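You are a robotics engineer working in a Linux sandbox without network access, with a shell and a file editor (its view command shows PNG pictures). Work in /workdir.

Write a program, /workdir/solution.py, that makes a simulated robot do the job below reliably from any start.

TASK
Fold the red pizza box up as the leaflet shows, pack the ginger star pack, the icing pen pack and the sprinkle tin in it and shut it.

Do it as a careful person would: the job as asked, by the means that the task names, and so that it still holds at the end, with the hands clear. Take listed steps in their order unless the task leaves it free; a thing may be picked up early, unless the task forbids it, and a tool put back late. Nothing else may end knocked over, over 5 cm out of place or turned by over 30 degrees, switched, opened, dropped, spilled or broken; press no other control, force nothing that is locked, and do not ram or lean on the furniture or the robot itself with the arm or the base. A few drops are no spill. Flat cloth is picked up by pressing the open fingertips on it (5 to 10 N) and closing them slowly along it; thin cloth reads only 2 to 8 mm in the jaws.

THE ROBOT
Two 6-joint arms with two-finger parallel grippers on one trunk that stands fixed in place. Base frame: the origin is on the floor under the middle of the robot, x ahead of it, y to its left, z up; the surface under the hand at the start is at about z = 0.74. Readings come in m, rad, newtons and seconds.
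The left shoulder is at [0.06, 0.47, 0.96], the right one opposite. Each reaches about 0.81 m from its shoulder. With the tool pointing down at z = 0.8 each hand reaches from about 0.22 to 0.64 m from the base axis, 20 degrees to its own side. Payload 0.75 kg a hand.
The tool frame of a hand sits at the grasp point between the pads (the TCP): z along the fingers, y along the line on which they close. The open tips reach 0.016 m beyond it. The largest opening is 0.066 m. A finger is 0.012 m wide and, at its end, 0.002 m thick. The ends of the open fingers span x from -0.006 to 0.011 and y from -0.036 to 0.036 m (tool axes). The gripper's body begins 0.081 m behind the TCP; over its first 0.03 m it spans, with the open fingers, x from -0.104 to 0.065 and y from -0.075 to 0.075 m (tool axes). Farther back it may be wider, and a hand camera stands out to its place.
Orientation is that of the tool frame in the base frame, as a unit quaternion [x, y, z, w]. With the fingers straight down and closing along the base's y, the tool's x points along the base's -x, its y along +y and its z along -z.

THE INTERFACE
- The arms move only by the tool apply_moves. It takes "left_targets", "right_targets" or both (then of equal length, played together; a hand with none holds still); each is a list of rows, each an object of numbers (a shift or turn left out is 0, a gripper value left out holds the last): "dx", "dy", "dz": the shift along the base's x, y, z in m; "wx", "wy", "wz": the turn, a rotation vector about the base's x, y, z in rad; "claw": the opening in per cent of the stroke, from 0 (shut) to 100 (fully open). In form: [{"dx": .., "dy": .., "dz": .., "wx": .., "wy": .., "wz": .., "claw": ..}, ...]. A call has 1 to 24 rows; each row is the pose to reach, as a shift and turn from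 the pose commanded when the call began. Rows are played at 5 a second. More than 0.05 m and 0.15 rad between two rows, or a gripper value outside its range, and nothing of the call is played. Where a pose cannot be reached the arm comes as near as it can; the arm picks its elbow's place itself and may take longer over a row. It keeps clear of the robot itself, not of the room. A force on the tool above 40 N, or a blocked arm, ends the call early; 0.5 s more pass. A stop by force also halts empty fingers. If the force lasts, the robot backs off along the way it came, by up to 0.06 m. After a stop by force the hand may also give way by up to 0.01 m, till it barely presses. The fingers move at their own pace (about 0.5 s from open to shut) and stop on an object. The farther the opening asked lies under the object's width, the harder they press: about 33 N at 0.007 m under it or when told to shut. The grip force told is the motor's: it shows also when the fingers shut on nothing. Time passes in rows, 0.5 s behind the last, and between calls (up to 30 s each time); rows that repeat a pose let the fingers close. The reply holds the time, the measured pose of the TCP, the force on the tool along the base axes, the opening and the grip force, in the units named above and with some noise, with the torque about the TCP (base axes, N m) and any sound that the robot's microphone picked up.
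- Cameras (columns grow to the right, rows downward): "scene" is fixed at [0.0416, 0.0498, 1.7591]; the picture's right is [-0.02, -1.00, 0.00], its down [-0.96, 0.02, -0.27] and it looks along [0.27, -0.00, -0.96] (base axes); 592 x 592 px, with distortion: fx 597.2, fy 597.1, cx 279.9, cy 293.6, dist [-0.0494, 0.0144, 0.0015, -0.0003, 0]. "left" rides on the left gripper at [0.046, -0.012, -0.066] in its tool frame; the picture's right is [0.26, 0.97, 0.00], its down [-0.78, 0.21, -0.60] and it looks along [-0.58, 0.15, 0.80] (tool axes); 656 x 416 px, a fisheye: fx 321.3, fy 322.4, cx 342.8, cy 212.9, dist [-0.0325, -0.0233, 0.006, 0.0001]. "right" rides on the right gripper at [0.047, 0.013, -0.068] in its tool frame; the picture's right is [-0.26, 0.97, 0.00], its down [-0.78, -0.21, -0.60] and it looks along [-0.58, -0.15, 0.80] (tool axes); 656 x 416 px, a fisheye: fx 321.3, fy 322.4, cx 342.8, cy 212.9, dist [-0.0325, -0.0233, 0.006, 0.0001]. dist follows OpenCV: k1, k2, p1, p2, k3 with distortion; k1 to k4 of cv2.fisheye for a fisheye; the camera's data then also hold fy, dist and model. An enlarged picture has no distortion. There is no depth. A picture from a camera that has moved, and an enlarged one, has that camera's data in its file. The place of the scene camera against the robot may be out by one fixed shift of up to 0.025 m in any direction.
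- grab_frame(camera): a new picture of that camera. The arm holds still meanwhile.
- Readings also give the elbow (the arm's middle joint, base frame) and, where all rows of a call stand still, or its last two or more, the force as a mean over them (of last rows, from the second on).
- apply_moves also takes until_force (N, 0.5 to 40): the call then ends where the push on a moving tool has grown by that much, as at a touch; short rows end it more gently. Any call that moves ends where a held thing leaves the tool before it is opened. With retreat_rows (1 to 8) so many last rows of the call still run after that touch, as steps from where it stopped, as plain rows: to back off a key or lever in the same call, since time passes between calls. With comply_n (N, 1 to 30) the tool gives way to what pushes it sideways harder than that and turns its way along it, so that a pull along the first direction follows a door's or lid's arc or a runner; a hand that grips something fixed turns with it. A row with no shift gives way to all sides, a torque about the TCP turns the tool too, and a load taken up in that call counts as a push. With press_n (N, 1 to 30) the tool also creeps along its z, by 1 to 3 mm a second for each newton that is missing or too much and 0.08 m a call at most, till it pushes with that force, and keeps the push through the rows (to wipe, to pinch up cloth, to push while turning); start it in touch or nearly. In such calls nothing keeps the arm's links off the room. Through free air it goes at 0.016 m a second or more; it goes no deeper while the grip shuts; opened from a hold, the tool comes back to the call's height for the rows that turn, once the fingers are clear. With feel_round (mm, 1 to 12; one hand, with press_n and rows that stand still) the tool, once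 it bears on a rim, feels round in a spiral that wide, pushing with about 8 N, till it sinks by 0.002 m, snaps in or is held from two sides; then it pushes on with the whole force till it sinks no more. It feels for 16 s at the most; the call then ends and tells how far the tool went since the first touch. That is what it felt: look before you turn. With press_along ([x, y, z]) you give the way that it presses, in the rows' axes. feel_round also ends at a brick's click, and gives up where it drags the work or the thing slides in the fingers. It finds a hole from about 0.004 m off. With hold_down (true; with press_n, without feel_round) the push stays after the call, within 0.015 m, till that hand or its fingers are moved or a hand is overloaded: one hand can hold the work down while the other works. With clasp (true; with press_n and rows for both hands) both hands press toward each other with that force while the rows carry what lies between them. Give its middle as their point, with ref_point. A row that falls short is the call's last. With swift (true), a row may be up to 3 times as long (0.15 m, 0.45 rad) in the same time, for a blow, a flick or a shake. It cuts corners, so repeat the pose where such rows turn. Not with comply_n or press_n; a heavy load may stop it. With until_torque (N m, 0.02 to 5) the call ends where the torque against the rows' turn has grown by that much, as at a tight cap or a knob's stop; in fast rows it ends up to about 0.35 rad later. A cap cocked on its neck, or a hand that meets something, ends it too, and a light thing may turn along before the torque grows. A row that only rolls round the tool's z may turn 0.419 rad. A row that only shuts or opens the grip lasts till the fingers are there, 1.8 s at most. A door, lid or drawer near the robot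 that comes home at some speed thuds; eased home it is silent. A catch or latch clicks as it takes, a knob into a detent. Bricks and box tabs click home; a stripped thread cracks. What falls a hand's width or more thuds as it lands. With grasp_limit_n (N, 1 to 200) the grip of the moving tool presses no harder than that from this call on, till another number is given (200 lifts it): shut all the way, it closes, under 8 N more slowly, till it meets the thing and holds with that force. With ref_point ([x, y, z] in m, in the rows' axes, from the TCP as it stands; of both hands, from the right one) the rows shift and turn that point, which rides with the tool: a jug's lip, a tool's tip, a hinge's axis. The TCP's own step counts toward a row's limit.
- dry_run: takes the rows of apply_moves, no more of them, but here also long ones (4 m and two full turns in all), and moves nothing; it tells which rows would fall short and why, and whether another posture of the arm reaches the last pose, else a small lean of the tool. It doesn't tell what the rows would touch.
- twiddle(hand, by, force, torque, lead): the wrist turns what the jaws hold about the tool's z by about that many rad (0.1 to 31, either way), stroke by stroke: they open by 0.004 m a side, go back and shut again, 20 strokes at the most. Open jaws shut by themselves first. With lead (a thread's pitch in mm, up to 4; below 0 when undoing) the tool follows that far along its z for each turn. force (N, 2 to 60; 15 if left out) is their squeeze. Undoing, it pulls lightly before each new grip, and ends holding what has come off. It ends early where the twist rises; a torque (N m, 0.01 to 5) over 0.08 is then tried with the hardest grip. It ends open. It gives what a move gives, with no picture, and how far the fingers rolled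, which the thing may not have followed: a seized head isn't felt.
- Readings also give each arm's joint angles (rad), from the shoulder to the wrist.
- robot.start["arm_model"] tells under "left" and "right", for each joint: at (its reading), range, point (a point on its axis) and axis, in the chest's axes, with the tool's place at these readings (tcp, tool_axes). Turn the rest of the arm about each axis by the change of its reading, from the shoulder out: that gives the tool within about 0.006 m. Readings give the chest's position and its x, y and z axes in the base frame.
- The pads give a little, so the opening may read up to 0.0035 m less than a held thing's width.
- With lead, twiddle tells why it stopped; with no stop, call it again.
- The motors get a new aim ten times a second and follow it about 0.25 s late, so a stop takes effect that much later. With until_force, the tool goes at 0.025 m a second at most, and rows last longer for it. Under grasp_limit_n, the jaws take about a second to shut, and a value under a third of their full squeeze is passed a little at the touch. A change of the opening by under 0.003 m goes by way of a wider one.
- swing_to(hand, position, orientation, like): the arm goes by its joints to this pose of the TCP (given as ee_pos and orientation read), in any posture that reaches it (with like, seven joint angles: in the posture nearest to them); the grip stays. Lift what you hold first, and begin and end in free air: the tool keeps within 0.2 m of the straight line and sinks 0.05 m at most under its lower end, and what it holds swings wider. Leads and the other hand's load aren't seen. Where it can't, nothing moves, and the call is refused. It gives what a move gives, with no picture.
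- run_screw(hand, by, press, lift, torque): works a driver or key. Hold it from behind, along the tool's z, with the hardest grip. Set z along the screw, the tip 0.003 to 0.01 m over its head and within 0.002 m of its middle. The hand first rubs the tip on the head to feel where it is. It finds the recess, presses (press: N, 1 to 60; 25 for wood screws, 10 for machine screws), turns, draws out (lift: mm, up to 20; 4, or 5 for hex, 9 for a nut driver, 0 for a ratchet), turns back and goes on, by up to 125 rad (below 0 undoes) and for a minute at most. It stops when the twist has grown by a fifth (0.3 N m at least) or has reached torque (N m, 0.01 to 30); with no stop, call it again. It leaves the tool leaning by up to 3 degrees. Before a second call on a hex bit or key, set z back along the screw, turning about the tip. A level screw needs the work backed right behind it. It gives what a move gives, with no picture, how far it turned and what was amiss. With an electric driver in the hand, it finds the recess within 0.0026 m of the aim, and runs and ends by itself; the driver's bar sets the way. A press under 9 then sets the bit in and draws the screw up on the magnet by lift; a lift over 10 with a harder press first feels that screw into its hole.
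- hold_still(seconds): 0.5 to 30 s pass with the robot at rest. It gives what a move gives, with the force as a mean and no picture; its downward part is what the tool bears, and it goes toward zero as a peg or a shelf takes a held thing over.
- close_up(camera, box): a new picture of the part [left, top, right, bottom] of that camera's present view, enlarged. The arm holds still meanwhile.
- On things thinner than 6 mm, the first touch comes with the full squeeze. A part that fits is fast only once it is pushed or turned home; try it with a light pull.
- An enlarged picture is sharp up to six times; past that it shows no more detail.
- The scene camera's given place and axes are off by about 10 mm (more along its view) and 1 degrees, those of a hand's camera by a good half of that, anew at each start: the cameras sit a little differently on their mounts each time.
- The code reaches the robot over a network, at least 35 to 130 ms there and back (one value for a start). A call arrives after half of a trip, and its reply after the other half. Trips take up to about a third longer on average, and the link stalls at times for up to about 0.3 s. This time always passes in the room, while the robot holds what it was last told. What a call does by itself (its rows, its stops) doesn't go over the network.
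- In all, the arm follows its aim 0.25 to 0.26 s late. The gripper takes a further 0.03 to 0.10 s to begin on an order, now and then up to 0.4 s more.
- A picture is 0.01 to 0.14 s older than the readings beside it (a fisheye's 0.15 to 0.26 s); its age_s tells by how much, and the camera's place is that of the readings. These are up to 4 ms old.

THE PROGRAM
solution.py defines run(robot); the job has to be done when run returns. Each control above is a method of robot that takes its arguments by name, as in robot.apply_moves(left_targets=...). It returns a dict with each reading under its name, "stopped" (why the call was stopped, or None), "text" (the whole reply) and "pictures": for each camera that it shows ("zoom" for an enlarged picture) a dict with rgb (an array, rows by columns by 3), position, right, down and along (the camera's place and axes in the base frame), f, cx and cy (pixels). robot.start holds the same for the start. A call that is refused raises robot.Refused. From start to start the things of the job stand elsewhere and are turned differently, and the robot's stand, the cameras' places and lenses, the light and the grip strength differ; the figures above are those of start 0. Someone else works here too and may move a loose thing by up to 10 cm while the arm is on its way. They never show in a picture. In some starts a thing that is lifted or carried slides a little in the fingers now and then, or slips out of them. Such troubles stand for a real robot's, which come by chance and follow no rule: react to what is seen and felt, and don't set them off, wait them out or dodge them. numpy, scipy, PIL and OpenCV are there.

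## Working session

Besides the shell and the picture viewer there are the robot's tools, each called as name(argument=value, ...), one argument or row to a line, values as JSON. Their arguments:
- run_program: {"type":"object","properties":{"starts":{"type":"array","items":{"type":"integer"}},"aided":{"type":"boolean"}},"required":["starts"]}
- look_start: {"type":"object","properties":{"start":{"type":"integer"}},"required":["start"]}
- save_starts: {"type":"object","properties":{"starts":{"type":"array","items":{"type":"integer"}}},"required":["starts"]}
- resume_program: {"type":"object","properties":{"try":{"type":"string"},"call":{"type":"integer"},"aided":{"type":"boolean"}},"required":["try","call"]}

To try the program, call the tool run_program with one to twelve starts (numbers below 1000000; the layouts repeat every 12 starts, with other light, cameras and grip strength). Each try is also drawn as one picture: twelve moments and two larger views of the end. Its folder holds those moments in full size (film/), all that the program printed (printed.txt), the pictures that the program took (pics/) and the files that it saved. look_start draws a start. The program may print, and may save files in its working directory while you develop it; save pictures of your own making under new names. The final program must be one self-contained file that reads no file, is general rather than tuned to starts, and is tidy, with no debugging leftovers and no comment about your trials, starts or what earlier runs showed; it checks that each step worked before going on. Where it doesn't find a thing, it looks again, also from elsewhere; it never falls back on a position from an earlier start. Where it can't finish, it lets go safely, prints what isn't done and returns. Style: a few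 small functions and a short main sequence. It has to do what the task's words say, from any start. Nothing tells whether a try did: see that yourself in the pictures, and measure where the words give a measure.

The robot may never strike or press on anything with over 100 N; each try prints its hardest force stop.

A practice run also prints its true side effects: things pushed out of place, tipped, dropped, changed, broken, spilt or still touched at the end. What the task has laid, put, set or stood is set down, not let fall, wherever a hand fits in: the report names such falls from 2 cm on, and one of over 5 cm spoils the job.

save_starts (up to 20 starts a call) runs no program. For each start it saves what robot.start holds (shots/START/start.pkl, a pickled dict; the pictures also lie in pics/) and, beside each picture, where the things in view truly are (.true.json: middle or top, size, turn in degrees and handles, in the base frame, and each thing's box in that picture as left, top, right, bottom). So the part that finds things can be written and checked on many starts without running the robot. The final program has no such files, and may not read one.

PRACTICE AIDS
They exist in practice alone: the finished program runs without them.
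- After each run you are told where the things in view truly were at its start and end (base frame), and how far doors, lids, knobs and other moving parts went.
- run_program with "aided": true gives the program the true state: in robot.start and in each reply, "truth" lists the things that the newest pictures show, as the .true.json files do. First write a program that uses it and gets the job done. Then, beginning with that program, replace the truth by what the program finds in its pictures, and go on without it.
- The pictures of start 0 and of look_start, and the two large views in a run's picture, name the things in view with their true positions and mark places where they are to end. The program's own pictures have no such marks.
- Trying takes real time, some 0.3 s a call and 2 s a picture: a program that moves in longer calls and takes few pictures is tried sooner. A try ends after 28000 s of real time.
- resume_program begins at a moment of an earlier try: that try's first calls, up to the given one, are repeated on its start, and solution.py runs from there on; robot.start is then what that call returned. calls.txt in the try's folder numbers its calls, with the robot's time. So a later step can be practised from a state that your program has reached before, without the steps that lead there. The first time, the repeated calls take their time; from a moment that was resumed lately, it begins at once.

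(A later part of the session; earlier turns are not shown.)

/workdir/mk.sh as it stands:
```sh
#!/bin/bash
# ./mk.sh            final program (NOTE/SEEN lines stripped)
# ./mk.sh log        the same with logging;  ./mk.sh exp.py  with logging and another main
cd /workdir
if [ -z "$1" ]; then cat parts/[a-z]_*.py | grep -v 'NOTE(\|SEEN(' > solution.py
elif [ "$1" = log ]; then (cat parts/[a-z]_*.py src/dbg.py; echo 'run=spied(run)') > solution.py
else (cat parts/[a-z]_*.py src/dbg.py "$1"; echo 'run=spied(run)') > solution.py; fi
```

```bash
cd /workdir; cat src/dbg.py; cat tmp/sum.py
```

```text
import pickle,time,os,traceback
np.set_printoptions(precision=4,suppress=True,linewidth=200)
LOG=open('log.txt','w'); T0=time.time()
def log(*a,**k): print(*a,file=LOG,flush=True,**k)
SHORT={'left side':('side',1),'right side':('side',-1),'left front ear':('ear',1,1),'right front ear':('ear',-1,1),'left back ear':('ear',1,-1),'right back ear':('ear',-1,-1),'front wall':'front','wall top':'top','inner wall':'inner','back wall':'back','lid':'lid','lid flap':'flap','left lid wing':('wing',1),'right lid wing':('wing',-1)}
def nm(k): return k if isinstance(k,str) else k[0]+''.join('+-'[v<0] for v in k[1:])
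def fmt(ang,m=.7): return ' '.join(f'{nm(k)}={v:.0f}' for k,v in ang.items() if abs(v)>=m)
def draw(view,box,reach=3):
    e=Edges(view,box,reach); im=view.rgb.copy(); fr=box.frames()
    for n,p in PANELS.items():
        for q in view.project(p.rim@fr[n][0].T+fr[n][1]): cv2.circle(im,tuple(int(round(a)) for a in np.clip(q,-9,999)),0,(0,0,255),-1)
    for q in e.found: cv2.circle(im,tuple(int(round(a)) for a in q),1,(0,255,0),-1)
    return im[...,::-1]
class Spy:
    """Passes calls on, keeps the truth (when aided) and logs stops and sounds."""
    def __init__(s,robot):
        global G; G=s
        s.robot,s.start,s.Refused=robot,robot.start,robot.Refused; s.T={}; s.angles={}; s.raw=None; s.map=None; s.t=0; s.said={}; s.last='right'; s.pics=0; s.records=[]; s.bench=None; s.take(robot.start)
    def take(s,r):
        T={t['name'].replace('red pizza box ',''):t for t in r.get('truth') or []}; s.T.update(T); s.t=r.get('time_s',s.t)
        s.angles.update({SHORT[n]:t['now'] for n,t in T.items() if n in SHORT})
        if 'red pizza box' in T:
            b=T['red pizza box']; yaw=(np.radians(b['yaw']+180)+np.pi)%(2*np.pi)-np.pi
            if 'front wall' in T and 'back wall' in T:
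                v=np.array(T['front wall']['pivot'])-T['back wall']['pivot']; yaw=(yaw+2*np.arctan2(-v[0],v[1]))/3
            s.raw=vec(*b['centre'][:2],yaw)
        if 'leaflet' in T:
            c=np.array(T['leaflet']['centre'])
            if np.abs(c-s.__dict__.setdefault('leaf',c)).max()>.0015: log(' <LEAFLET %s t%.0f>'%(((c-s.leaf)*1e3).round()[:2],s.t),end=''); s.leaf=c
        if r.get('stopped') and 'left the tool' not in r['stopped']: log(' <STOP',r['stopped'][11:75]+'>',end='')
        for k in r:
            if 'reach' in k: log(' <REACH',k[:5],str(r[k])[:70]+'>',end='')
        if r.get('heard'): log(' <HEARD',str(r['heard'])+'>',end='')
        return r
    def __getattr__(s,name):
        def call(**k):
            if name=='apply_moves': s.last='left' if 'left_targets' in k else 'right'
            s.pics+=name=='grab_frame'
            try: return s.take(getattr(s.robot,name)(**k))
            except s.Refused as e: log(' <REFUSED',str(e)[:90]+'>',end=''); raise
        return call
    def mapped(s,p):
        a,b=s.map; dy=a[2]-b[2]; return np.r_[a[:2]+rotation(EZ*dy)[:2,:2]@(p[:2]-b[:2]),p[2]+dy]
    def true(s): return Box(s.mapped(s.raw),dict(s.angles)) if s.map is not None else None
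    def changed(s,keep=()):
        c={k:v for k,v in s.angles.items() if abs(v-s.said.get(k,0))>2.5 or k in keep}; s.said.update(c); return fmt(c,0)
def NOTE(tag,flap=None):
    if flap: return log(' %s%.0f w%.0f G%.0f,'%(tag[0] if isinstance(tag,str) else 'o',G.angles.get(flap.name,0),flap.arm.gap()*1e3,flap.arm.grip()),end='')
    if isinstance(tag,tuple):
        if tag[0]=='slip' or tag[0]=='c' and tag[1]>=.8: return
        return log(' [%s]'%' '.join('%.3g'%v if isinstance(v,float) else str(v) for v in tag),end='')
    arm=G.bench.arms[G.last=='left']; b=G.true() or G.bench.box; n=arm.now(); R=rotation(EZ*b.pose[2])*1e3
    log('\n     %s %s | %s %s e%s w%.0f G%.0f F%s'%(tag,G.changed(),arm.name[0],((n.point-b.at(0,0))@R).round().astype(int),((n.point-arm.aim.tip())@R).round().astype(int),arm.gap()*1e3,arm.grip(),np.round(arm.reading[arm.name+'_ft_force']).astype(int)),end='')
    if tag in('gripped','carried','set'): log(' ',true_thing(G.thing),end='')
def true_thing(th):
    t=G.T.get(th.name)
    if not t or G.map is None: return ''
    return 'true %s z%.0f yaw%.0f tilt%s'%(Box(G.raw).plan(vec(*t['centre'])).round(),(t['centre'][2]-TABLE)*1e3,(t['yaw']-np.degrees(G.raw[2])+90)%180-90,t.get('tilt'))
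def record(views,**k):
    G.records.append(dict(views=[(v.arm.name,v.q,v.number) for v in views],true=G.true() and (G.true().pose,G.true().angles),T={n:G.T.get(n) for n in('ginger star pack','icing pen pack','sprinkle tin')},raw=G.raw,**k))
    pickle.dump(dict(records=G.records,map=G.map,start=dict(G.start,pictures={c:{**p,'rgb':None} for c,p in G.start['pictures'].items()}),arms={a.name:(a.error,a.mask.astype(bool)) for a in G.bench.arms}),open('records.pkl','wb'))
def SEEN(bench,views,loose,box,share):
    if G.map is None and G.raw is not None: G.map=(bench.box.pose.copy(),G.raw.copy()); [log((a.error*1e3).round().astype(int)) for a in bench.arms]
    t=G.true(); record(views,before=(bench.box.pose,dict(bench.box.angles)),loose=loose,box=(box.pose,dict(box.angles)),share=share)
    log(' => #%d t%.0f q%.2f %.0f %.0f %.0f'%(len(G.records)-1,G.t,share,*box.pose[:2]*1e3,np.degrees(box.pose[2])),fmt({k:box.angles[k] for k in loose},0),end='')
    if t:
        d=(box.pose-t.pose)*vec(1e3,1e3,57.3); log(' | T',G.changed(loose),'| err',d.round().astype(int) if np.abs(d/vec(2,2,1)).max()>1 else '',fmt({k:box.angles.get(k,0)-v for k,v in t.angles.items()},3.5),end='')
    log()
_look=Arm.look
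def _l(self): v=_look(self); v.number=G.pics; return v
Arm.look=_l
_spot=Thing.spot
def _s(self,view,foot=TABLE):
    miss=_spot(self,view,foot); ok=miss<.003
    if 'G' in globals() and G.bench and not QUIET:
        G.thing=self; record([view],thing=self.name,foot=foot,pose=self.pose,ok=ok); t=G.T.get(self.name); log(' #%d'%(len(G.records)-1),end='')
        if ok and t and G.map is not None: d=self.pose-G.mapped(vec(*t['centre'][:2],np.radians(t['yaw']))); log(' err(%.0f %.0f %.0f)'%(*d[:2]*1e3,0 if self.round() else (np.degrees(d[2])+90)%180-90),end='')
    return miss
Thing.spot=_s
QUIET=[]
_chart=Bench.chart
def _c(self,views):
    QUIET.append(1); _chart(self,views); QUIET.clear()
    log('table %.3f %.0f'%(self.table.edge,np.degrees(np.arctan2(*self.table.inward[::-1]))),[t.pose is not None and t.pose.round(3).tolist() for t in self.things])
Bench.chart=_c
def announce(name):
    f=globals()[name]
    def w(*a,**k):
        log(('\n' if name in('transfer','pull_in','pack','nudge') else '')+name,*[nm(x) for x in a[1:] if isinstance(x,(str,tuple))],end='')
        if name=='pack': log('',a[1].name,end='')
        try: return f(*a,**k)
        except Exception as e: log('\nEXC',repr(e) if isinstance(e,Failed) else traceback.format_exc()[-700:]); raise
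    globals()[name]=w
for n in 'raise_flap press_side turn_ear roll_front seat_tabs lift_lid close_lid drag_box carry_box transfer nudge pull_in pack'.split(): announce(n)
_steer=steer_in
def steer_in(arm,aims):
    def mv(*aims,**k):
        for a in aims:
            if not Arm.move(arm,a,**k): return False
            b=G.true()
            if b and a.rows>2:
                sp,sh=b.frames()['flap']; n=arm.now(); f=max((1,-1),key=lambda f:n.tip(f)[1]); p=(n.tip(f)-sh)@sp*1e3
                log(' (%.0f %.0f %.0f: %.0f %.0f)'%(*[b.angles.get(k,0) for k in('back','lid','flap')],-302.7-p[1],-p[2]),end='')
        return True
    arm.move=mv
    try: return _steer(arm,aims)
    finally: del arm.move
_init=Bench.__init__
def _i(self,robot): _init(self,robot); G.bench=self
Bench.__init__=_i
def spied(main):
    def run(robot):
        log('began',time.strftime('%H:%M:%S'))
        try: main(Spy(robot))
        except Exception: log(traceback.format_exc()[-900:])
        log('\nEND t%.0f real%.0f'%(G.t,time.time()-T0),fmt(G.angles),*[true_thing(t) for t in things()])
    return run
import sys,glob,re,collections
for f in sorted(glob.glob(f'/workdir/runs/{sys.argv[1]}_*/log.txt')):
    s=open(f).read(); c=collections.Counter(re.findall(r'(raise_flap \S+|press_side \S+|turn_ear \S+|roll_front|seat_tabs|lift_lid|close_lid|drag_box|carry_box|transfer|nudge|pull_in|blocked|EXC|REFUSED|REACH|STOP|saw)',s))
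    g=lambda k:c.get(k,0)
    q=[float(x) for x in re.findall(r' q(\d\.\d\d)',s)]
    print(f.split('/')[-2][4:].ljust(9),'side',g('raise_flap side-'),g('raise_flap side+'),'press',g('press_side side-'),g('press_side side+'),'ears',*[g('turn_ear ear'+e) for e in('+-','--','++','-+')],'front',g('roll_front'),g('seat_tabs'),'wing',g('raise_flap wing+'),g('raise_flap wing-'),'flap',g('raise_flap flap'),'pack',g('transfer'),g('nudge'),g('pull_in'),g('saw'),'lid',g('lift_lid'),g('close_lid'),g('blocked'),'mv',g('drag_box'),g('carry_box'),'stop',g('STOP'),*[k+str(g(k)) for k in('EXC','REFUSED','REACH') if g(k)],'qmin',min(q,default=0))
    e=s.strip().split('\n')[-1]; print('      ',re.sub(r' (side|ear|front)\S*=(89|90|91)','',e).replace('true ','')[:200])
```

```bash
cd /workdir; ./mk.sh log; (timeout 500 python3 tmp/dry.py 0 | tail -5 | cut -c1-300) & (timeout 500 python3 tmp/dry.py 8 | tail -5 | cut -c1-300); wait
```

```text
     shut  | l [ 0 72 56] e[0 0 0] w26 G0 F[0 0 1] => #50 t2180 q0.90 400 60 0 back=90 lid=90
The box is folded, packed and shut.

END t2196 real6    
845 calls 2196.099999999998
     shut  | l [ 0 72 56] e[0 0 0] w26 G0 F[1 1 1] => #58 t2540 q0.90 466 -3 0 back=90 lid=90
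The box is folded, packed and shut.

END t2555 real11    
1002 calls 2555.2000000000057
```

run_program(
  starts=[68,80,92,98,114,99,101,102,113,115,118,119],
  aided=true,
)

```text
start 68: the program ran to its end; ended at 3058 s after 1471 calls; force stops 1, the hardest at 40 N; side effects: none; picture: runs/058_start68/film.png
truly, at the start (base frame, m): red pizza box middle [0.422, -0.311, 0.741], turned 130.0 degrees; ginger star pack middle [0.634, -0.083, 0.753], turned 172.0 degrees; red pizza box inside top [0.421, -0.312, 0.743], turned 130.0 degrees; icing pen pack middle [0.435, -0.067, 0.75], turned 125.0 degrees; sprinkle tin middle [0.508, -0.017, 0.753], turned 161.0 degrees; red pizza box right front ear middle [0.44, -0.156, 0.741], turned to -0.0 degrees (shut 90.0, open 0.0); leaflet middle [0.534, -0.526, 0.873], turned -137.0 degrees; red pizza box back wall middle [0.335, -0.383, 0.741], turned to -0.0 degrees (shut 90.0, open 0.0); red pizza box left back ear middle [0.404, -0.466, 0.741], turned to 0.0 degrees (shut 90.0, open 0.0); red pizza box left side middle [0.491, -0.394, 0.741], turned to -0.0 degrees (shut 90.0, open 0.0); red pizza box right side middle [0.353, -0.228, 0.741], turned to -0.0 degrees (shut 90.0, open 0.0); red pizza box right back ear middle [0.266, -0.3, 0.741], turned to 0.0 degrees (shut 90.0, open 0.0); red pizza box lid middle [0.252, -0.452, 0.741], turned to 0.0 degrees (shut 90.0, open 0.0); red pizza box left lid wing middle [0.311, -0.53, 0.741], turned to 0.0 degrees (shut 90.0, open 0.0); red pizza box front wall middle [0.509, -0.239, 0.741], turned to -0.0 degrees (shut 90.0, open 0.0); red pizza box left front ear middle [0.578, -0.322, 0.741], turned to -0.0 degrees (shut 90.0, open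 0.0)
truly, at the end (base frame, m): red pizza box middle [0.463, -0.01, 0.741], turned 178.0 degrees; leaflet middle [0.534, -0.526, 0.873], turned -137.0 degrees; red pizza box right back ear middle [0.408, -0.09, 0.768], turned to 90.0 degrees (shut 90.0, open 0.0); red pizza box wall top middle [0.467, 0.074, 0.795], turned to 82.9 degrees (shut 90.0, open 0.0); red pizza box back wall middle [0.459, -0.097, 0.768], turned to 87.6 degrees (shut 90.0, open 0.0); red pizza box front wall middle [0.467, 0.077, 0.768], turned to 89.5 degrees (shut 90.0, open 0.0); red pizza box lid flap middle [0.466, 0.066, 0.776], turned to 88.3 degrees (shut 90.0, open 0.0); red pizza box inner wall middle [0.467, 0.07, 0.769], turned to 96.3 degrees (shut 90.0, open 0.0); red pizza box left back ear middle [0.512, -0.095, 0.768], turned to 89.6 degrees (shut 90.0, open 0.0)
truly, parts that move: red pizza box right front ear turns from 90 (shut) to 0 (open) degrees: -0 at the start, -40.6 to 164.3 on the way, 89.6 at the end; red pizza box back wall turns from 90 (shut) to 0 (open) degrees: -0 at the start, -0.4 to 90.5 on the way, 87.6 at the end; red pizza box left back ear turns from 90 (shut) to 0 (open) degrees: 0 at the start, -31.8 to 164.7 on the way, 89.6 at the end; red pizza box left side turns from 90 (shut) to 0 (open) degrees: -0 at the start, -0 to 149.1 on the way, 89.8 at the end; red pizza box right side turns from 90 (shut) to 0 (open) degrees: -0 at the start, -0 to 151.4 on the way, 90 at the end; red pizza box right back ear turns from 90 (shut) to 0 (open) degrees: 0 at the start, -41 to 164.4 on the way, 90 at the end; red pizza box lid turns from 90 (shut) to 0 (open) degrees: 0 at the start, -0.9 to 91.3 on the way, 91.3 at the end; red pizza box left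 lid wing turns from 90 (shut) to 0 (open) degrees: 0 at the start, 0 to 164.5 on the way, 97.9 at the end
The box is folded, packed and shut.

start 80: the program ran to its end; ended at 468 s after 283 calls; force stops 0; side effects: none; picture: runs/058_start80/film.png
truly, at the start (base frame, m): red pizza box middle [0.422, -0.311, 0.741], turned 130.0 degrees; ginger star pack middle [0.634, -0.083, 0.753], turned 172.0 degrees; red pizza box inside top [0.421, -0.312, 0.743], turned 130.0 degrees; icing pen pack middle [0.435, -0.067, 0.75], turned 125.0 degrees; sprinkle tin middle [0.508, -0.017, 0.753], turned 161.0 degrees; red pizza box right back ear middle [0.266, -0.3, 0.741], turned to 0.0 degrees (shut 90.0, open 0.0); red pizza box back wall middle [0.335, -0.383, 0.741], turned to -0.0 degrees (shut 90.0, open 0.0); red pizza box right side middle [0.353, -0.228, 0.741], turned to -0.0 degrees (shut 90.0, open 0.0); red pizza box right lid wing middle [0.187, -0.379, 0.741], turned to 0.0 degrees (shut 90.0, open 0.0); red pizza box lid middle [0.252, -0.452, 0.741], turned to 0.0 degrees (shut 90.0, open 0.0); red pizza box left back ear middle [0.404, -0.466, 0.741], turned to 0.0 degrees (shut 90.0, open 0.0); red pizza box left side middle [0.491, -0.394, 0.741], turned to -0.0 degrees (shut 90.0, open 0.0); red pizza box right front ear middle [0.44, -0.156, 0.741], turned to -0.0 degrees (shut 90.0, open 0.0); red pizza box front wall middle [0.509, -0.239, 0.741], turned to -0.0 degrees (shut 90.0, open 0.0); red pizza box left lid wing middle [0.311, -0.53, 0.741], turned to 0.0 degrees (shut 90.0, open 0.0); leaflet middle [0.534, -0.526, 0.873], turned -137.0 degrees
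truly, at the end (base frame, m): red pizza box middle [0.422, -0.311, 0.741], turned 130.0 degrees; ginger star pack middle [0.634, -0.083, 0.753], turned 172.0 degrees; red pizza box inside top [0.421, -0.312, 0.743], turned 130.0 degrees; icing pen pack middle [0.435, -0.067, 0.75], turned 125.0 degrees; sprinkle tin middle [0.508, -0.017, 0.753], turned 161.0 degrees; red pizza box back wall middle [0.335, -0.383, 0.741], turned to -0.0 degrees (shut 90.0, open 0.0); red pizza box lid middle [0.252, -0.452, 0.741], turned to 0.0 degrees (shut 90.0, open 0.0); red pizza box right back ear middle [0.266, -0.3, 0.741], turned to 0.0 degrees (shut 90.0, open 0.0); red pizza box right lid wing middle [0.187, -0.379, 0.741], turned to 0.0 degrees (shut 90.0, open 0.0); red pizza box left back ear middle [0.404, -0.466, 0.741], turned to 0.0 degrees (shut 90.0, open 0.0); red pizza box left lid wing middle [0.311, -0.53, 0.741], turned to 0.0 degrees (shut 90.0, open 0.0); red pizza box right side middle [0.353, -0.228, 0.741], turned to -0.0 degrees (shut 90.0, open 0.0); red pizza box lid flap middle [0.172, -0.518, 0.741], turned to 0.0 degrees (shut 90.0, open 0.0); leaflet middle [0.534, -0.526, 0.873], turned -137.0 degrees; red pizza box left side middle [0.491, -0.394, 0.741], turned to -0.0 degrees (shut 90.0, open 0.0); red pizza box front wall middle [0.509, -0.239, 0.741], turned to -0.0 degrees (shut 90.0, open 0.0)
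truly, parts that move: red pizza box right back ear turns from 90 (shut) to 0 (open) degrees: 0 at the start, 0 to 0 on the way, 0 at the end; red pizza box back wall turns from 90 (shut) to 0 (open) degrees: -0 at the start, -0 to -0 on the way, -0 at the end; red pizza box right side turns from 90 (shut) to 0 (open) degrees: -0 at the start, -0 to -0 on the way, -0 at the end; red pizza box right lid wing turns from 90 (shut) to 0 (open) degrees: 0 at the start, 0 to 0 on the way, 0 at the end; red pizza box lid turns from 90 (shut) to 0 (open) degrees: 0 at the start, 0 to 0 on the way, 0 at the end; red pizza box left back ear turns from 90 (shut) to 0 (open) degrees: 0 at the start, 0 to 0 on the way, 0 at the end; red pizza box left side turns from 90 (shut) to 0 (open) degrees: -0 at the start, -0 to -0 on the way, -0 at the end; red pizza box right front ear turns from 90 (shut) to 0 (open) degrees: -0 at the start, -0 to -0 on the way, -0 at the end
Stopped, because the arms could not be calibrated. Not done: finding the box, the sides, the ears, the front wall, the lid's wings and flap, packing, shutting the lid.

start 92: the program ran to its end; ended at 3333 s after 1586 calls; force stops 0; side effects: none; picture: runs/058_start92/film.png
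truly, at the start (base frame, m): red pizza box middle [0.422, -0.311, 0.741], turned 130.0 degrees; ginger star pack middle [0.634, -0.083, 0.753], turned 172.0 degrees; red pizza box inside top [0.421, -0.312, 0.743], turned 130.0 degrees; icing pen pack middle [0.435, -0.067, 0.75], turned 125.0 degrees; sprinkle tin middle [0.508, -0.017, 0.753], turned 161.0 degrees; red pizza box right back ear middle [0.266, -0.3, 0.741], turned to 0.0 degrees (shut 90.0, open 0.0); red pizza box back wall middle [0.335, -0.383, 0.741], turned to -0.0 degrees (shut 90.0, open 0.0); red pizza box right side middle [0.353, -0.228, 0.741], turned to -0.0 degrees (shut 90.0, open 0.0); red pizza box right lid wing middle [0.187, -0.379, 0.741], turned to 0.0 degrees (shut 90.0, open 0.0); red pizza box lid middle [0.252, -0.452, 0.741], turned to 0.0 degrees (shut 90.0, open 0.0); red pizza box left back ear middle [0.404, -0.466, 0.741], turned to 0.0 degrees (shut 90.0, open 0.0); red pizza box left side middle [0.491, -0.394, 0.741], turned to -0.0 degrees (shut 90.0, open 0.0); red pizza box right front ear middle [0.44, -0.156, 0.741], turned to -0.0 degrees (shut 90.0, open 0.0); red pizza box front wall middle [0.509, -0.239, 0.741], turned to -0.0 degrees (shut 90.0, open 0.0); leaflet middle [0.534, -0.526, 0.873], turned -137.0 degrees; red pizza box left lid wing middle [0.311, -0.53, 0.741], turned to 0.0 degrees (shut 90.0, open 0.0)
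truly, at the end (base frame, m): red pizza box middle [0.464, -0.01, 0.741], turned 177.0 degrees; leaflet middle [0.535, -0.528, 0.873], turned -138.0 degrees; red pizza box right back ear middle [0.408, -0.09, 0.768], turned to 91.1 degrees (shut 90.0, open 0.0); red pizza box wall top middle [0.468, 0.074, 0.795], turned to 82.8 degrees (shut 90.0, open 0.0); red pizza box back wall middle [0.46, -0.097, 0.768], turned to 87.7 degrees (shut 90.0, open 0.0); red pizza box front wall middle [0.468, 0.077, 0.768], turned to 89.5 degrees (shut 90.0, open 0.0); red pizza box inner wall middle [0.467, 0.07, 0.769], turned to 96.3 degrees (shut 90.0, open 0.0); red pizza box lid flap middle [0.467, 0.066, 0.775], turned to 88.3 degrees (shut 90.0, open 0.0); red pizza box left back ear middle [0.513, -0.094, 0.768], turned to 91.2 degrees (shut 90.0, open 0.0)
truly, parts that move: red pizza box right back ear turns from 90 (shut) to 0 (open) degrees: 0 at the start, -46.8 to 164 on the way, 91.1 at the end; red pizza box back wall turns from 90 (shut) to 0 (open) degrees: -0 at the start, -1 to 90.5 on the way, 87.7 at the end; red pizza box right side turns from 90 (shut) to 0 (open) degrees: -0 at the start, -0 to 152.9 on the way, 89.3 at the end; red pizza box right lid wing turns from 90 (shut) to 0 (open) degrees: 0 at the start, 0 to 158.7 on the way, 94.3 at the end; red pizza box lid turns from 90 (shut) to 0 (open) degrees: 0 at the start, -1.1 to 91.3 on the way, 91.3 at the end; red pizza box left back ear turns from 90 (shut) to 0 (open) degrees: 0 at the start, -48.7 to 163.8 on the way, 91.2 at the end; red pizza box left side turns from 90 (shut) to 0 (open) degrees: -0 at the start, -0 to 153.7 on the way, 89.5 at the end; red pizza box right front ear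 turns from 90 (shut) to 0 (open) degrees: -0 at the start, -46.4 to 167.3 on the way, 89.6 at the end
The box is folded, packed and shut.

start 98: the program ran to its end; ended at 2311 s after 1096 calls; force stops 2, the hardest at 40 N; side effects: none; picture: runs/058_start98/film.png
truly, at the start (base frame, m): red pizza box middle [0.4, -0.038, 0.742], turned -159.0 degrees; ginger star pack middle [0.544, 0.254, 0.753], turned 81.0 degrees; red pizza box inside top [0.4, -0.04, 0.743], turned -159.0 degrees; icing pen pack middle [0.452, 0.254, 0.75], turned -88.0 degrees; sprinkle tin middle [0.369, 0.246, 0.753], turned 172.0 degrees; red pizza box right front ear middle [0.259, 0.028, 0.741], turned to 0.0 degrees (shut 90.0, open 0.0); red pizza box right side middle [0.299, -0.077, 0.742], turned to 0.0 degrees (shut 90.0, open 0.0); red pizza box front wall middle [0.359, 0.067, 0.741], turned to 0.0 degrees (shut 90.0, open 0.0); red pizza box wall top middle [0.349, 0.095, 0.741], turned to 0.0 degrees (shut 90.0, open 0.0); red pizza box inner wall middle [0.338, 0.123, 0.741], turned to 0.0 degrees (shut 90.0, open 0.0); red pizza box right back ear middle [0.339, -0.182, 0.742], turned to 0.0 degrees (shut 90.0, open 0.0); red pizza box back wall middle [0.44, -0.144, 0.742], turned to -0.0 degrees (shut 90.0, open 0.0); red pizza box left front ear middle [0.46, 0.105, 0.741], turned to 0.0 degrees (shut 90.0, open 0.0); red pizza box left side middle [0.501, 0.0, 0.742], turned to 0.0 degrees (shut 90.0, open 0.0); red pizza box left back ear middle [0.541, -0.105, 0.742], turned to 0.0 degrees (shut 90.0, open 0.0); red pizza box right lid wing middle [0.389, -0.283, 0.742], turned to 0.0 degrees (shut 90.0, open 0.0)
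truly, at the end (base frame, m): red pizza box middle [0.391, 0.07, 0.741], turned -178.0 degrees; red pizza box inside top [0.391, 0.069, 0.743], turned -178.0 degrees; red pizza box wall top middle [0.389, 0.154, 0.795], turned to 90.1 degrees (shut 90.0, open 0.0); red pizza box front wall middle [0.388, 0.157, 0.768], turned to 89.5 degrees (shut 90.0, open 0.0); red pizza box lid flap middle [0.389, 0.146, 0.773], turned to 87.7 degrees (shut 90.0, open 0.0); red pizza box right lid wing middle [0.315, 0.064, 0.774], turned to 93.0 degrees (shut 90.0, open 0.0); red pizza box right side middle [0.31, 0.068, 0.768], turned to 89.7 degrees (shut 90.0, open 0.0); red pizza box lid middle [0.391, 0.063, 0.795], turned to 92.0 degrees (shut 90.0, open 0.0); red pizza box left side middle [0.473, 0.073, 0.768], turned to 89.3 degrees (shut 90.0, open 0.0); red pizza box right back ear middle [0.342, -0.014, 0.768], turned to 91.2 degrees (shut 90.0, open 0.0)
truly, parts that move: red pizza box right front ear turns from 90 (shut) to 0 (open) degrees: 0 at the start, -49 to 164.6 on the way, 89.6 at the end; red pizza box right side turns from 90 (shut) to 0 (open) degrees: 0 at the start, 0 to 153.6 on the way, 89.7 at the end; red pizza box front wall turns from 90 (shut) to 0 (open) degrees: 0 at the start, -0.1 to 90.5 on the way, 89.5 at the end; red pizza box wall top turns from 90 (shut) to 0 (open) degrees: 0 at the start, -0.2 to 97.1 on the way, 90.1 at the end; red pizza box inner wall turns from 90 (shut) to 0 (open) degrees: 0 at the start, -0.1 to 101.3 on the way, 89.2 at the end; red pizza box right back ear turns from 90 (shut) to 0 (open) degrees: 0 at the start, -49.4 to 164.9 on the way, 91.2 at the end; red pizza box back wall turns from 90 (shut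) to 0 (open) degrees: -0 at the start, -1.4 to 90.6 on the way, 87.7 at the end; red pizza box left front ear turns from 90 (shut) to 0 (open) degrees: 0 at the start, -32.4 to 164.8 on the way, 89.6 at the end
The box is folded, packed and shut.

start 114: the program ran to its end; ended at 2511 s after 1175 calls; force stops 2, the hardest at 43 N; side effects: none; picture: runs/058_start114/film.png
truly, at the start (base frame, m): red pizza box middle [0.462, -0.006, 0.741], turned 158.0 degrees; ginger star pack middle [0.604, 0.327, 0.753], turned 57.0 degrees; red pizza box inside top [0.461, -0.007, 0.743], turned 158.0 degrees; icing pen pack middle [0.462, 0.302, 0.75], turned 149.0 degrees; sprinkle tin middle [0.34, 0.28, 0.753], turned 26.0 degrees; red pizza box right back ear middle [0.32, -0.071, 0.741], turned to 0.0 degrees (shut 90.0, open 0.0); red pizza box right side middle [0.361, 0.034, 0.741], turned to -0.0 degrees (shut 90.0, open 0.0); red pizza box back wall middle [0.42, -0.111, 0.741], turned to -0.0 degrees (shut 90.0, open 0.0); red pizza box right lid wing middle [0.288, -0.179, 0.741], turned to 0.0 degrees (shut 90.0, open 0.0); red pizza box right front ear middle [0.402, 0.139, 0.741], turned to -0.0 degrees (shut 90.0, open 0.0); red pizza box lid middle [0.38, -0.211, 0.741], turned to 0.0 degrees (shut 90.0, open 0.0); red pizza box front wall middle [0.503, 0.1, 0.741], turned to -0.0 degrees (shut 90.0, open 0.0); red pizza box wall top middle [0.514, 0.128, 0.741], turned to -0.0 degrees (shut 90.0, open 0.0); red pizza box left back ear middle [0.521, -0.15, 0.741], turned to 0.0 degrees (shut 90.0, open 0.0); red pizza box left side middle [0.562, -0.045, 0.741], turned to -0.0 degrees (shut 90.0, open 0.0); red pizza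 box inner wall middle [0.525, 0.155, 0.741], turned to -0.0 degrees (shut 90.0, open 0.0)
truly, at the end (base frame, m): red pizza box middle [0.397, 0.083, 0.741], turned -179.0 degrees; red pizza box inside top [0.397, 0.081, 0.743], turned -179.0 degrees; red pizza box wall top middle [0.395, 0.166, 0.794], turned to 92.3 degrees (shut 90.0, open 0.0); red pizza box front wall middle [0.395, 0.169, 0.768], turned to 89.5 degrees (shut 90.0, open 0.0); red pizza box lid flap middle [0.395, 0.158, 0.777], turned to 88.7 degrees (shut 90.0, open 0.0); red pizza box right lid wing middle [0.322, 0.078, 0.776], turned to 93.8 degrees (shut 90.0, open 0.0); red pizza box lid middle [0.397, 0.075, 0.797], turned to 90.8 degrees (shut 90.0, open 0.0); red pizza box right side middle [0.316, 0.081, 0.768], turned to 90.0 degrees (shut 90.0, open 0.0); red pizza box left lid wing middle [0.473, 0.081, 0.776], turned to 94.3 degrees (shut 90.0, open 0.0); red pizza box left side middle [0.479, 0.084, 0.768], turned to 90.3 degrees (shut 90.0, open 0.0)
truly, parts that move: red pizza box right back ear turns from 90 (shut) to 0 (open) degrees: 0 at the start, -50.7 to 164.2 on the way, 90.9 at the end; red pizza box right side turns from 90 (shut) to 0 (open) degrees: -0 at the start, -0 to 154 on the way, 90 at the end; red pizza box back wall turns from 90 (shut) to 0 (open) degrees: -0 at the start, -0.9 to 90.5 on the way, 87.6 at the end; red pizza box right lid wing turns from 90 (shut) to 0 (open) degrees: 0 at the start, 0 to 157.7 on the way, 93.8 at the end; red pizza box right front ear turns from 90 (shut) to 0 (open) degrees: -0 at the start, -50.3 to 163.6 on the way, 89.6 at the end; red pizza box lid turns from 90 (shut) to 0 (open) degrees: 0 at the start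, -1.1 to 90.8 on the way, 90.8 at the end; red pizza box front wall turns from 90 (shut) to 0 (open) degrees: -0 at the start, -0.1 to 90.5 on the way, 89.5 at the end; red pizza box wall top turns from 90 (shut) to 0 (open) degrees: -0 at the start, -0.2 to 97.4 on the way, 92.3 at the end
The box is folded, packed and shut.

start 99: the program ran to its end; ended at 2200 s after 1057 calls; force stops 1, the hardest at 40 N; side effects: none; picture: runs/058_start99/film.png
truly, at the start (base frame, m): red pizza box middle [0.384, -0.041, 0.741], turned -149.0 degrees; ginger star pack middle [0.553, 0.266, 0.753], turned -147.0 degrees; red pizza box inside top [0.385, -0.043, 0.743], turned -149.0 degrees; icing pen pack middle [0.414, 0.316, 0.75], turned -27.0 degrees; sprinkle tin middle [0.292, 0.272, 0.753], turned 170.0 degrees; red pizza box right front ear middle [0.234, 0.0, 0.741], turned to -0.0 degrees (shut 90.0, open 0.0); red pizza box front wall middle [0.326, 0.056, 0.741], turned to -0.0 degrees (shut 90.0, open 0.0); red pizza box wall top middle [0.311, 0.082, 0.741], turned to -0.0 degrees (shut 90.0, open 0.0); red pizza box right side middle [0.291, -0.097, 0.741], turned to -0.0 degrees (shut 90.0, open 0.0); red pizza box inner wall middle [0.296, 0.107, 0.741], turned to -0.0 degrees (shut 90.0, open 0.0); red pizza box left front ear middle [0.419, 0.111, 0.741], turned to -0.0 degrees (shut 90.0, open 0.0); red pizza box left side middle [0.477, 0.014, 0.741], turned to -0.0 degrees (shut 90.0, open 0.0); red pizza box right back ear middle [0.349, -0.193, 0.741], turned to 0.0 degrees (shut 90.0, open 0.0); red pizza box back wall middle [0.442, -0.139, 0.741], turned to -0.0 degrees (shut 90.0, open 0.0); red pizza box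 left back ear middle [0.535, -0.083, 0.741], turned to 0.0 degrees (shut 90.0, open 0.0); red pizza box right lid wing middle [0.415, -0.284, 0.741], turned to 0.0 degrees (shut 90.0, open 0.0)
truly, at the end (base frame, m): red pizza box middle [0.396, 0.079, 0.741], turned -180.0 degrees; red pizza box inside top [0.396, 0.078, 0.743], turned -180.0 degrees; red pizza box wall top middle [0.396, 0.163, 0.795], turned to 90.2 degrees (shut 90.0, open 0.0); red pizza box front wall middle [0.396, 0.166, 0.768], turned to 89.5 degrees (shut 90.0, open 0.0); red pizza box inner wall middle [0.396, 0.159, 0.768], turned to 89.1 degrees (shut 90.0, open 0.0); red pizza box lid flap middle [0.396, 0.155, 0.773], turned to 87.4 degrees (shut 90.0, open 0.0); red pizza box right side middle [0.315, 0.079, 0.768], turned to 90.6 degrees (shut 90.0, open 0.0); red pizza box right lid wing middle [0.321, 0.075, 0.774], turned to 95.0 degrees (shut 90.0, open 0.0); red pizza box lid middle [0.396, 0.072, 0.794], turned to 92.3 degrees (shut 90.0, open 0.0); red pizza box left side middle [0.477, 0.08, 0.768], turned to 91.0 degrees (shut 90.0, open 0.0)
truly, parts that move: red pizza box right front ear turns from 90 (shut) to 0 (open) degrees: -0 at the start, -48.3 to 164.2 on the way, 89.6 at the end; red pizza box front wall turns from 90 (shut) to 0 (open) degrees: -0 at the start, -0.1 to 90.5 on the way, 89.5 at the end; red pizza box wall top turns from 90 (shut) to 0 (open) degrees: -0 at the start, -0.2 to 97.5 on the way, 90.2 at the end; red pizza box right side turns from 90 (shut) to 0 (open) degrees: -0 at the start, -0 to 153.4 on the way, 90.6 at the end; red pizza box inner wall turns from 90 (shut) to 0 (open) degrees: -0 at the start, -0.1 to 110.5 on the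 way, 89.1 at the end; red pizza box left front ear turns from 90 (shut) to 0 (open) degrees: -0 at the start, -72.5 to 165.7 on the way, 89.6 at the end; red pizza box left side turns from 90 (shut) to 0 (open) degrees: -0 at the start, -0 to 160.9 on the way, 91 at the end; red pizza box right back ear turns from 90 (shut) to 0 (open) degrees: 0 at the start, -48.6 to 165.4 on the way, 89.5 at the end
The box is folded, packed and shut.

start 101: the program ran to its end; ended at 2862 s after 1301 calls; force stops 0; side effects: none; picture: runs/058_start101/film.png
truly, at the start (base frame, m): red pizza box middle [0.438, -0.076, 0.741], turned 159.0 degrees; ginger star pack middle [0.558, 0.371, 0.753], turned 36.0 degrees; red pizza box inside top [0.437, -0.078, 0.743], turned 159.0 degrees; icing pen pack middle [0.328, 0.369, 0.75], turned 20.0 degrees; sprinkle tin middle [0.514, 0.26, 0.753], turned -82.0 degrees; red pizza box right side middle [0.337, -0.038, 0.741], turned to -0.0 degrees (shut 90.0, open 0.0); red pizza box right back ear middle [0.297, -0.144, 0.741], turned to 0.0 degrees (shut 90.0, open 0.0); red pizza box right front ear middle [0.376, 0.067, 0.741], turned to -0.0 degrees (shut 90.0, open 0.0); red pizza box back wall middle [0.398, -0.182, 0.741], turned to -0.0 degrees (shut 90.0, open 0.0); red pizza box front wall middle [0.478, 0.03, 0.741], turned to -0.0 degrees (shut 90.0, open 0.0); red pizza box wall top middle [0.488, 0.058, 0.741], turned to -0.0 degrees (shut 90.0, open 0.0); red pizza box left side middle [0.539, -0.114, 0.741], turned to -0.0 degrees (shut 90.0, open 0.0); red pizza box right lid wing middle [0.268, -0.252, 0.741], turned to 0.0 degrees (shut 90.0, open 0.0); red pizza box inner wall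 middle [0.498, 0.085, 0.741], turned to -0.0 degrees (shut 90.0, open 0.0); red pizza box left back ear middle [0.5, -0.22, 0.741], turned to 0.0 degrees (shut 90.0, open 0.0); red pizza box lid middle [0.36, -0.283, 0.741], turned to 0.0 degrees (shut 90.0, open 0.0)
truly, at the end (base frame, m): red pizza box middle [0.398, 0.082, 0.741], turned -180.0 degrees; red pizza box inside top [0.398, 0.081, 0.743], turned -180.0 degrees; red pizza box wall top middle [0.398, 0.166, 0.795], turned to 90.1 degrees (shut 90.0, open 0.0); red pizza box front wall middle [0.398, 0.169, 0.768], turned to 89.5 degrees (shut 90.0, open 0.0); red pizza box inner wall middle [0.398, 0.162, 0.768], turned to 89.2 degrees (shut 90.0, open 0.0); red pizza box lid flap middle [0.398, 0.157, 0.769], turned to 86.3 degrees (shut 90.0, open 0.0); red pizza box right side middle [0.316, 0.082, 0.768], turned to 89.5 degrees (shut 90.0, open 0.0); red pizza box right lid wing middle [0.323, 0.078, 0.772], turned to 95.0 degrees (shut 90.0, open 0.0); red pizza box lid middle [0.398, 0.075, 0.793], turned to 93.5 degrees (shut 90.0, open 0.0); red pizza box left side middle [0.479, 0.082, 0.768], turned to 90.3 degrees (shut 90.0, open 0.0)
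truly, parts that move: red pizza box right side turns from 90 (shut) to 0 (open) degrees: -0 at the start, -0 to 149.9 on the way, 89.5 at the end; red pizza box right back ear turns from 90 (shut) to 0 (open) degrees: 0 at the start, -35.3 to 164 on the way, 89.5 at the end; red pizza box right front ear turns from 90 (shut) to 0 (open) degrees: -0 at the start, -34.8 to 165.1 on the way, 89.6 at the end; red pizza box back wall turns from 90 (shut) to 0 (open) degrees: -0 at the start, -0.8 to 90.5 on the way, 87.7 at the end; red pizza box front wall turns from 90 (shut) to 0 (open) degrees: -0 at the start, -0 to 90.5 on the way, 89.5 at the end; red pizza box wall top turns from 90 (shut) to 0 (open) degrees: -0 at the start, -0.4 to 95.5 on the way, 90.1 at the end; red pizza box left side turns from 90 (shut) to 0 (open) degrees: -0 at the start, -0 to 160.3 on the way, 90.3 at the end; red pizza box right lid wing turns from 90 (shut) to 0 (open) degrees: 0 at the start, 0 to 159.4 on the way, 95 at the end
The box is folded, packed and shut.

start 102: the program ran to its end; ended at 2457 s after 1163 calls; force stops 1, the hardest at 40 N; side effects: none; picture: runs/058_start102/film.png
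truly, at the start (base frame, m): red pizza box middle [0.462, -0.006, 0.741], turned 158.0 degrees; ginger star pack middle [0.604, 0.327, 0.753], turned 57.0 degrees; red pizza box inside top [0.461, -0.007, 0.743], turned 158.0 degrees; icing pen pack middle [0.462, 0.302, 0.75], turned 149.0 degrees; sprinkle tin middle [0.34, 0.28, 0.753], turned 26.0 degrees; red pizza box right front ear middle [0.402, 0.139, 0.741], turned to -0.0 degrees (shut 90.0, open 0.0); red pizza box right back ear middle [0.32, -0.071, 0.741], turned to 0.0 degrees (shut 90.0, open 0.0); red pizza box right side middle [0.361, 0.034, 0.741], turned to -0.0 degrees (shut 90.0, open 0.0); red pizza box inner wall middle [0.525, 0.155, 0.741], turned to -0.0 degrees (shut 90.0, open 0.0); red pizza box wall top middle [0.514, 0.128, 0.741], turned to -0.0 degrees (shut 90.0, open 0.0); red pizza box back wall middle [0.42, -0.111, 0.741], turned to -0.0 degrees (shut 90.0, open 0.0); red pizza box right lid wing middle [0.288, -0.179, 0.741], turned to 0.0 degrees (shut 90.0, open 0.0); red pizza box front wall middle [0.503, 0.1, 0.741], turned to -0.0 degrees (shut 90.0, open 0.0); red pizza box lid middle [0.38, -0.211, 0.741], turned to 0.0 degrees (shut 90.0, open 0.0); red pizza box left back ear middle [0.521, -0.15, 0.741], turned to 0.0 degrees (shut 90.0, open 0.0); red pizza box left side middle [0.562, -0.045, 0.741], turned to -0.0 degrees (shut 90.0, open 0.0)
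truly, at the end (base frame, m): red pizza box middle [0.401, 0.081, 0.741], turned -179.0 degrees; red pizza box inside top [0.401, 0.079, 0.743], turned -179.0 degrees; red pizza box wall top middle [0.4, 0.164, 0.794], turned to 93.2 degrees (shut 90.0, open 0.0); red pizza box front wall middle [0.4, 0.168, 0.768], turned to 89.5 degrees (shut 90.0, open 0.0); red pizza box lid flap middle [0.4, 0.156, 0.772], turned to 87.4 degrees (shut 90.0, open 0.0); red pizza box right lid wing middle [0.324, 0.076, 0.774], turned to 89.9 degrees (shut 90.0, open 0.0); red pizza box right side middle [0.319, 0.08, 0.768], turned to 90.0 degrees (shut 90.0, open 0.0); red pizza box lid middle [0.401, 0.074, 0.794], turned to 92.3 degrees (shut 90.0, open 0.0); red pizza box left side middle [0.482, 0.082, 0.768], turned to 90.0 degrees (shut 90.0, open 0.0)
truly, parts that move: red pizza box right front ear turns from 90 (shut) to 0 (open) degrees: -0 at the start, -54.2 to 163.6 on the way, 89.6 at the end; red pizza box right back ear turns from 90 (shut) to 0 (open) degrees: 0 at the start, -54.6 to 164.2 on the way, 90.9 at the end; red pizza box right side turns from 90 (shut) to 0 (open) degrees: -0 at the start, -0 to 155.1 on the way, 90 at the end; red pizza box inner wall turns from 90 (shut) to 0 (open) degrees: -0 at the start, -0.2 to 99.4 on the way, 86 at the end; red pizza box wall top turns from 90 (shut) to 0 (open) degrees: -0 at the start, -0.2 to 96.6 on the way, 93.2 at the end; red pizza box back wall turns from 90 (shut) to 0 (open) degrees: -0 at the start, -1.1 to 90.5 on the way, 87.7 at the end; red pizza box right lid wing turns from 90 (shut) to 0 (open) degrees: 0 at the start, 0 to 151.5 on the way, 89.9 at the end; red pizza box front wall turns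 from 90 (shut) to 0 (open) degrees: -0 at the start, -0.1 to 90.5 on the way, 89.5 at the end
The box is folded, packed and shut.

start 113: the program ran to its end; ended at 2370 s after 1084 calls; force stops 0; side effects: none; picture: runs/058_start113/film.png
truly, at the start (base frame, m): red pizza box middle [0.438, -0.076, 0.741], turned 159.0 degrees; ginger star pack middle [0.558, 0.371, 0.753], turned 36.0 degrees; red pizza box inside top [0.437, -0.078, 0.743], turned 159.0 degrees; icing pen pack middle [0.328, 0.369, 0.75], turned 20.0 degrees; sprinkle tin middle [0.514, 0.26, 0.753], turned -82.0 degrees; red pizza box right side middle [0.337, -0.038, 0.741], turned to -0.0 degrees (shut 90.0, open 0.0); red pizza box right back ear middle [0.297, -0.144, 0.741], turned to 0.0 degrees (shut 90.0, open 0.0); red pizza box right front ear middle [0.376, 0.067, 0.741], turned to -0.0 degrees (shut 90.0, open 0.0); red pizza box back wall middle [0.398, -0.182, 0.741], turned to -0.0 degrees (shut 90.0, open 0.0); red pizza box front wall middle [0.478, 0.03, 0.741], turned to -0.0 degrees (shut 90.0, open 0.0); red pizza box wall top middle [0.488, 0.058, 0.741], turned to -0.0 degrees (shut 90.0, open 0.0); red pizza box inner wall middle [0.498, 0.085, 0.741], turned to -0.0 degrees (shut 90.0, open 0.0); red pizza box left side middle [0.539, -0.114, 0.741], turned to -0.0 degrees (shut 90.0, open 0.0); red pizza box right lid wing middle [0.268, -0.252, 0.741], turned to 0.0 degrees (shut 90.0, open 0.0); red pizza box left back ear middle [0.5, -0.22, 0.741], turned to 0.0 degrees (shut 90.0, open 0.0); red pizza box left front ear middle [0.578, -0.009, 0.741], turned to -0.0 degrees (shut 90.0, open 0.0)
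truly, at the end (base frame, m): red pizza box middle [0.395, 0.065, 0.741], turned -179.0 degrees; red pizza box inside top [0.396, 0.063, 0.743], turned -179.0 degrees; red pizza box wall top middle [0.394, 0.149, 0.794], turned to 90.8 degrees (shut 90.0, open 0.0); red pizza box front wall middle [0.394, 0.152, 0.768], turned to 89.5 degrees (shut 90.0, open 0.0); red pizza box lid flap middle [0.394, 0.14, 0.772], turned to 87.2 degrees (shut 90.0, open 0.0); red pizza box right side middle [0.314, 0.063, 0.768], turned to 90.1 degrees (shut 90.0, open 0.0); red pizza box right lid wing middle [0.32, 0.06, 0.774], turned to 95.3 degrees (shut 90.0, open 0.0); red pizza box lid middle [0.396, 0.058, 0.794], turned to 92.5 degrees (shut 90.0, open 0.0); red pizza box left side middle [0.477, 0.067, 0.768], turned to 89.9 degrees (shut 90.0, open 0.0); red pizza box right back ear middle [0.345, -0.019, 0.768], turned to 89.5 degrees (shut 90.0, open 0.0)
truly, parts that move: red pizza box right side turns from 90 (shut) to 0 (open) degrees: -0 at the start, -0 to 153.2 on the way, 90.1 at the end; red pizza box right back ear turns from 90 (shut) to 0 (open) degrees: 0 at the start, -48.2 to 164.2 on the way, 89.5 at the end; red pizza box right front ear turns from 90 (shut) to 0 (open) degrees: -0 at the start, -47.8 to 164.4 on the way, 89.6 at the end; red pizza box back wall turns from 90 (shut) to 0 (open) degrees: -0 at the start, -0.9 to 90.5 on the way, 87.6 at the end; red pizza box front wall turns from 90 (shut) to 0 (open) degrees: -0 at the start, -0.1 to 90.5 on the way, 89.5 at the end; red pizza box wall top turns from 90 (shut) to 0 (open) degrees: -0 at the start, -0.3 to 97.5 on the way, 90.8 at the end; red pizza box inner wall turns from 90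 (shut) to 0 (open) degrees: -0 at the start, -0.2 to 110.4 on the way, 88.5 at the end; red pizza box left side turns from 90 (shut) to 0 (open) degrees: -0 at the start, -0 to 155.5 on the way, 89.9 at the end
The box is folded, packed and shut.

start 115: the program ran to its end; ended at 2569 s after 1213 calls; force stops 0; side effects: none; picture: runs/058_start115/film.png
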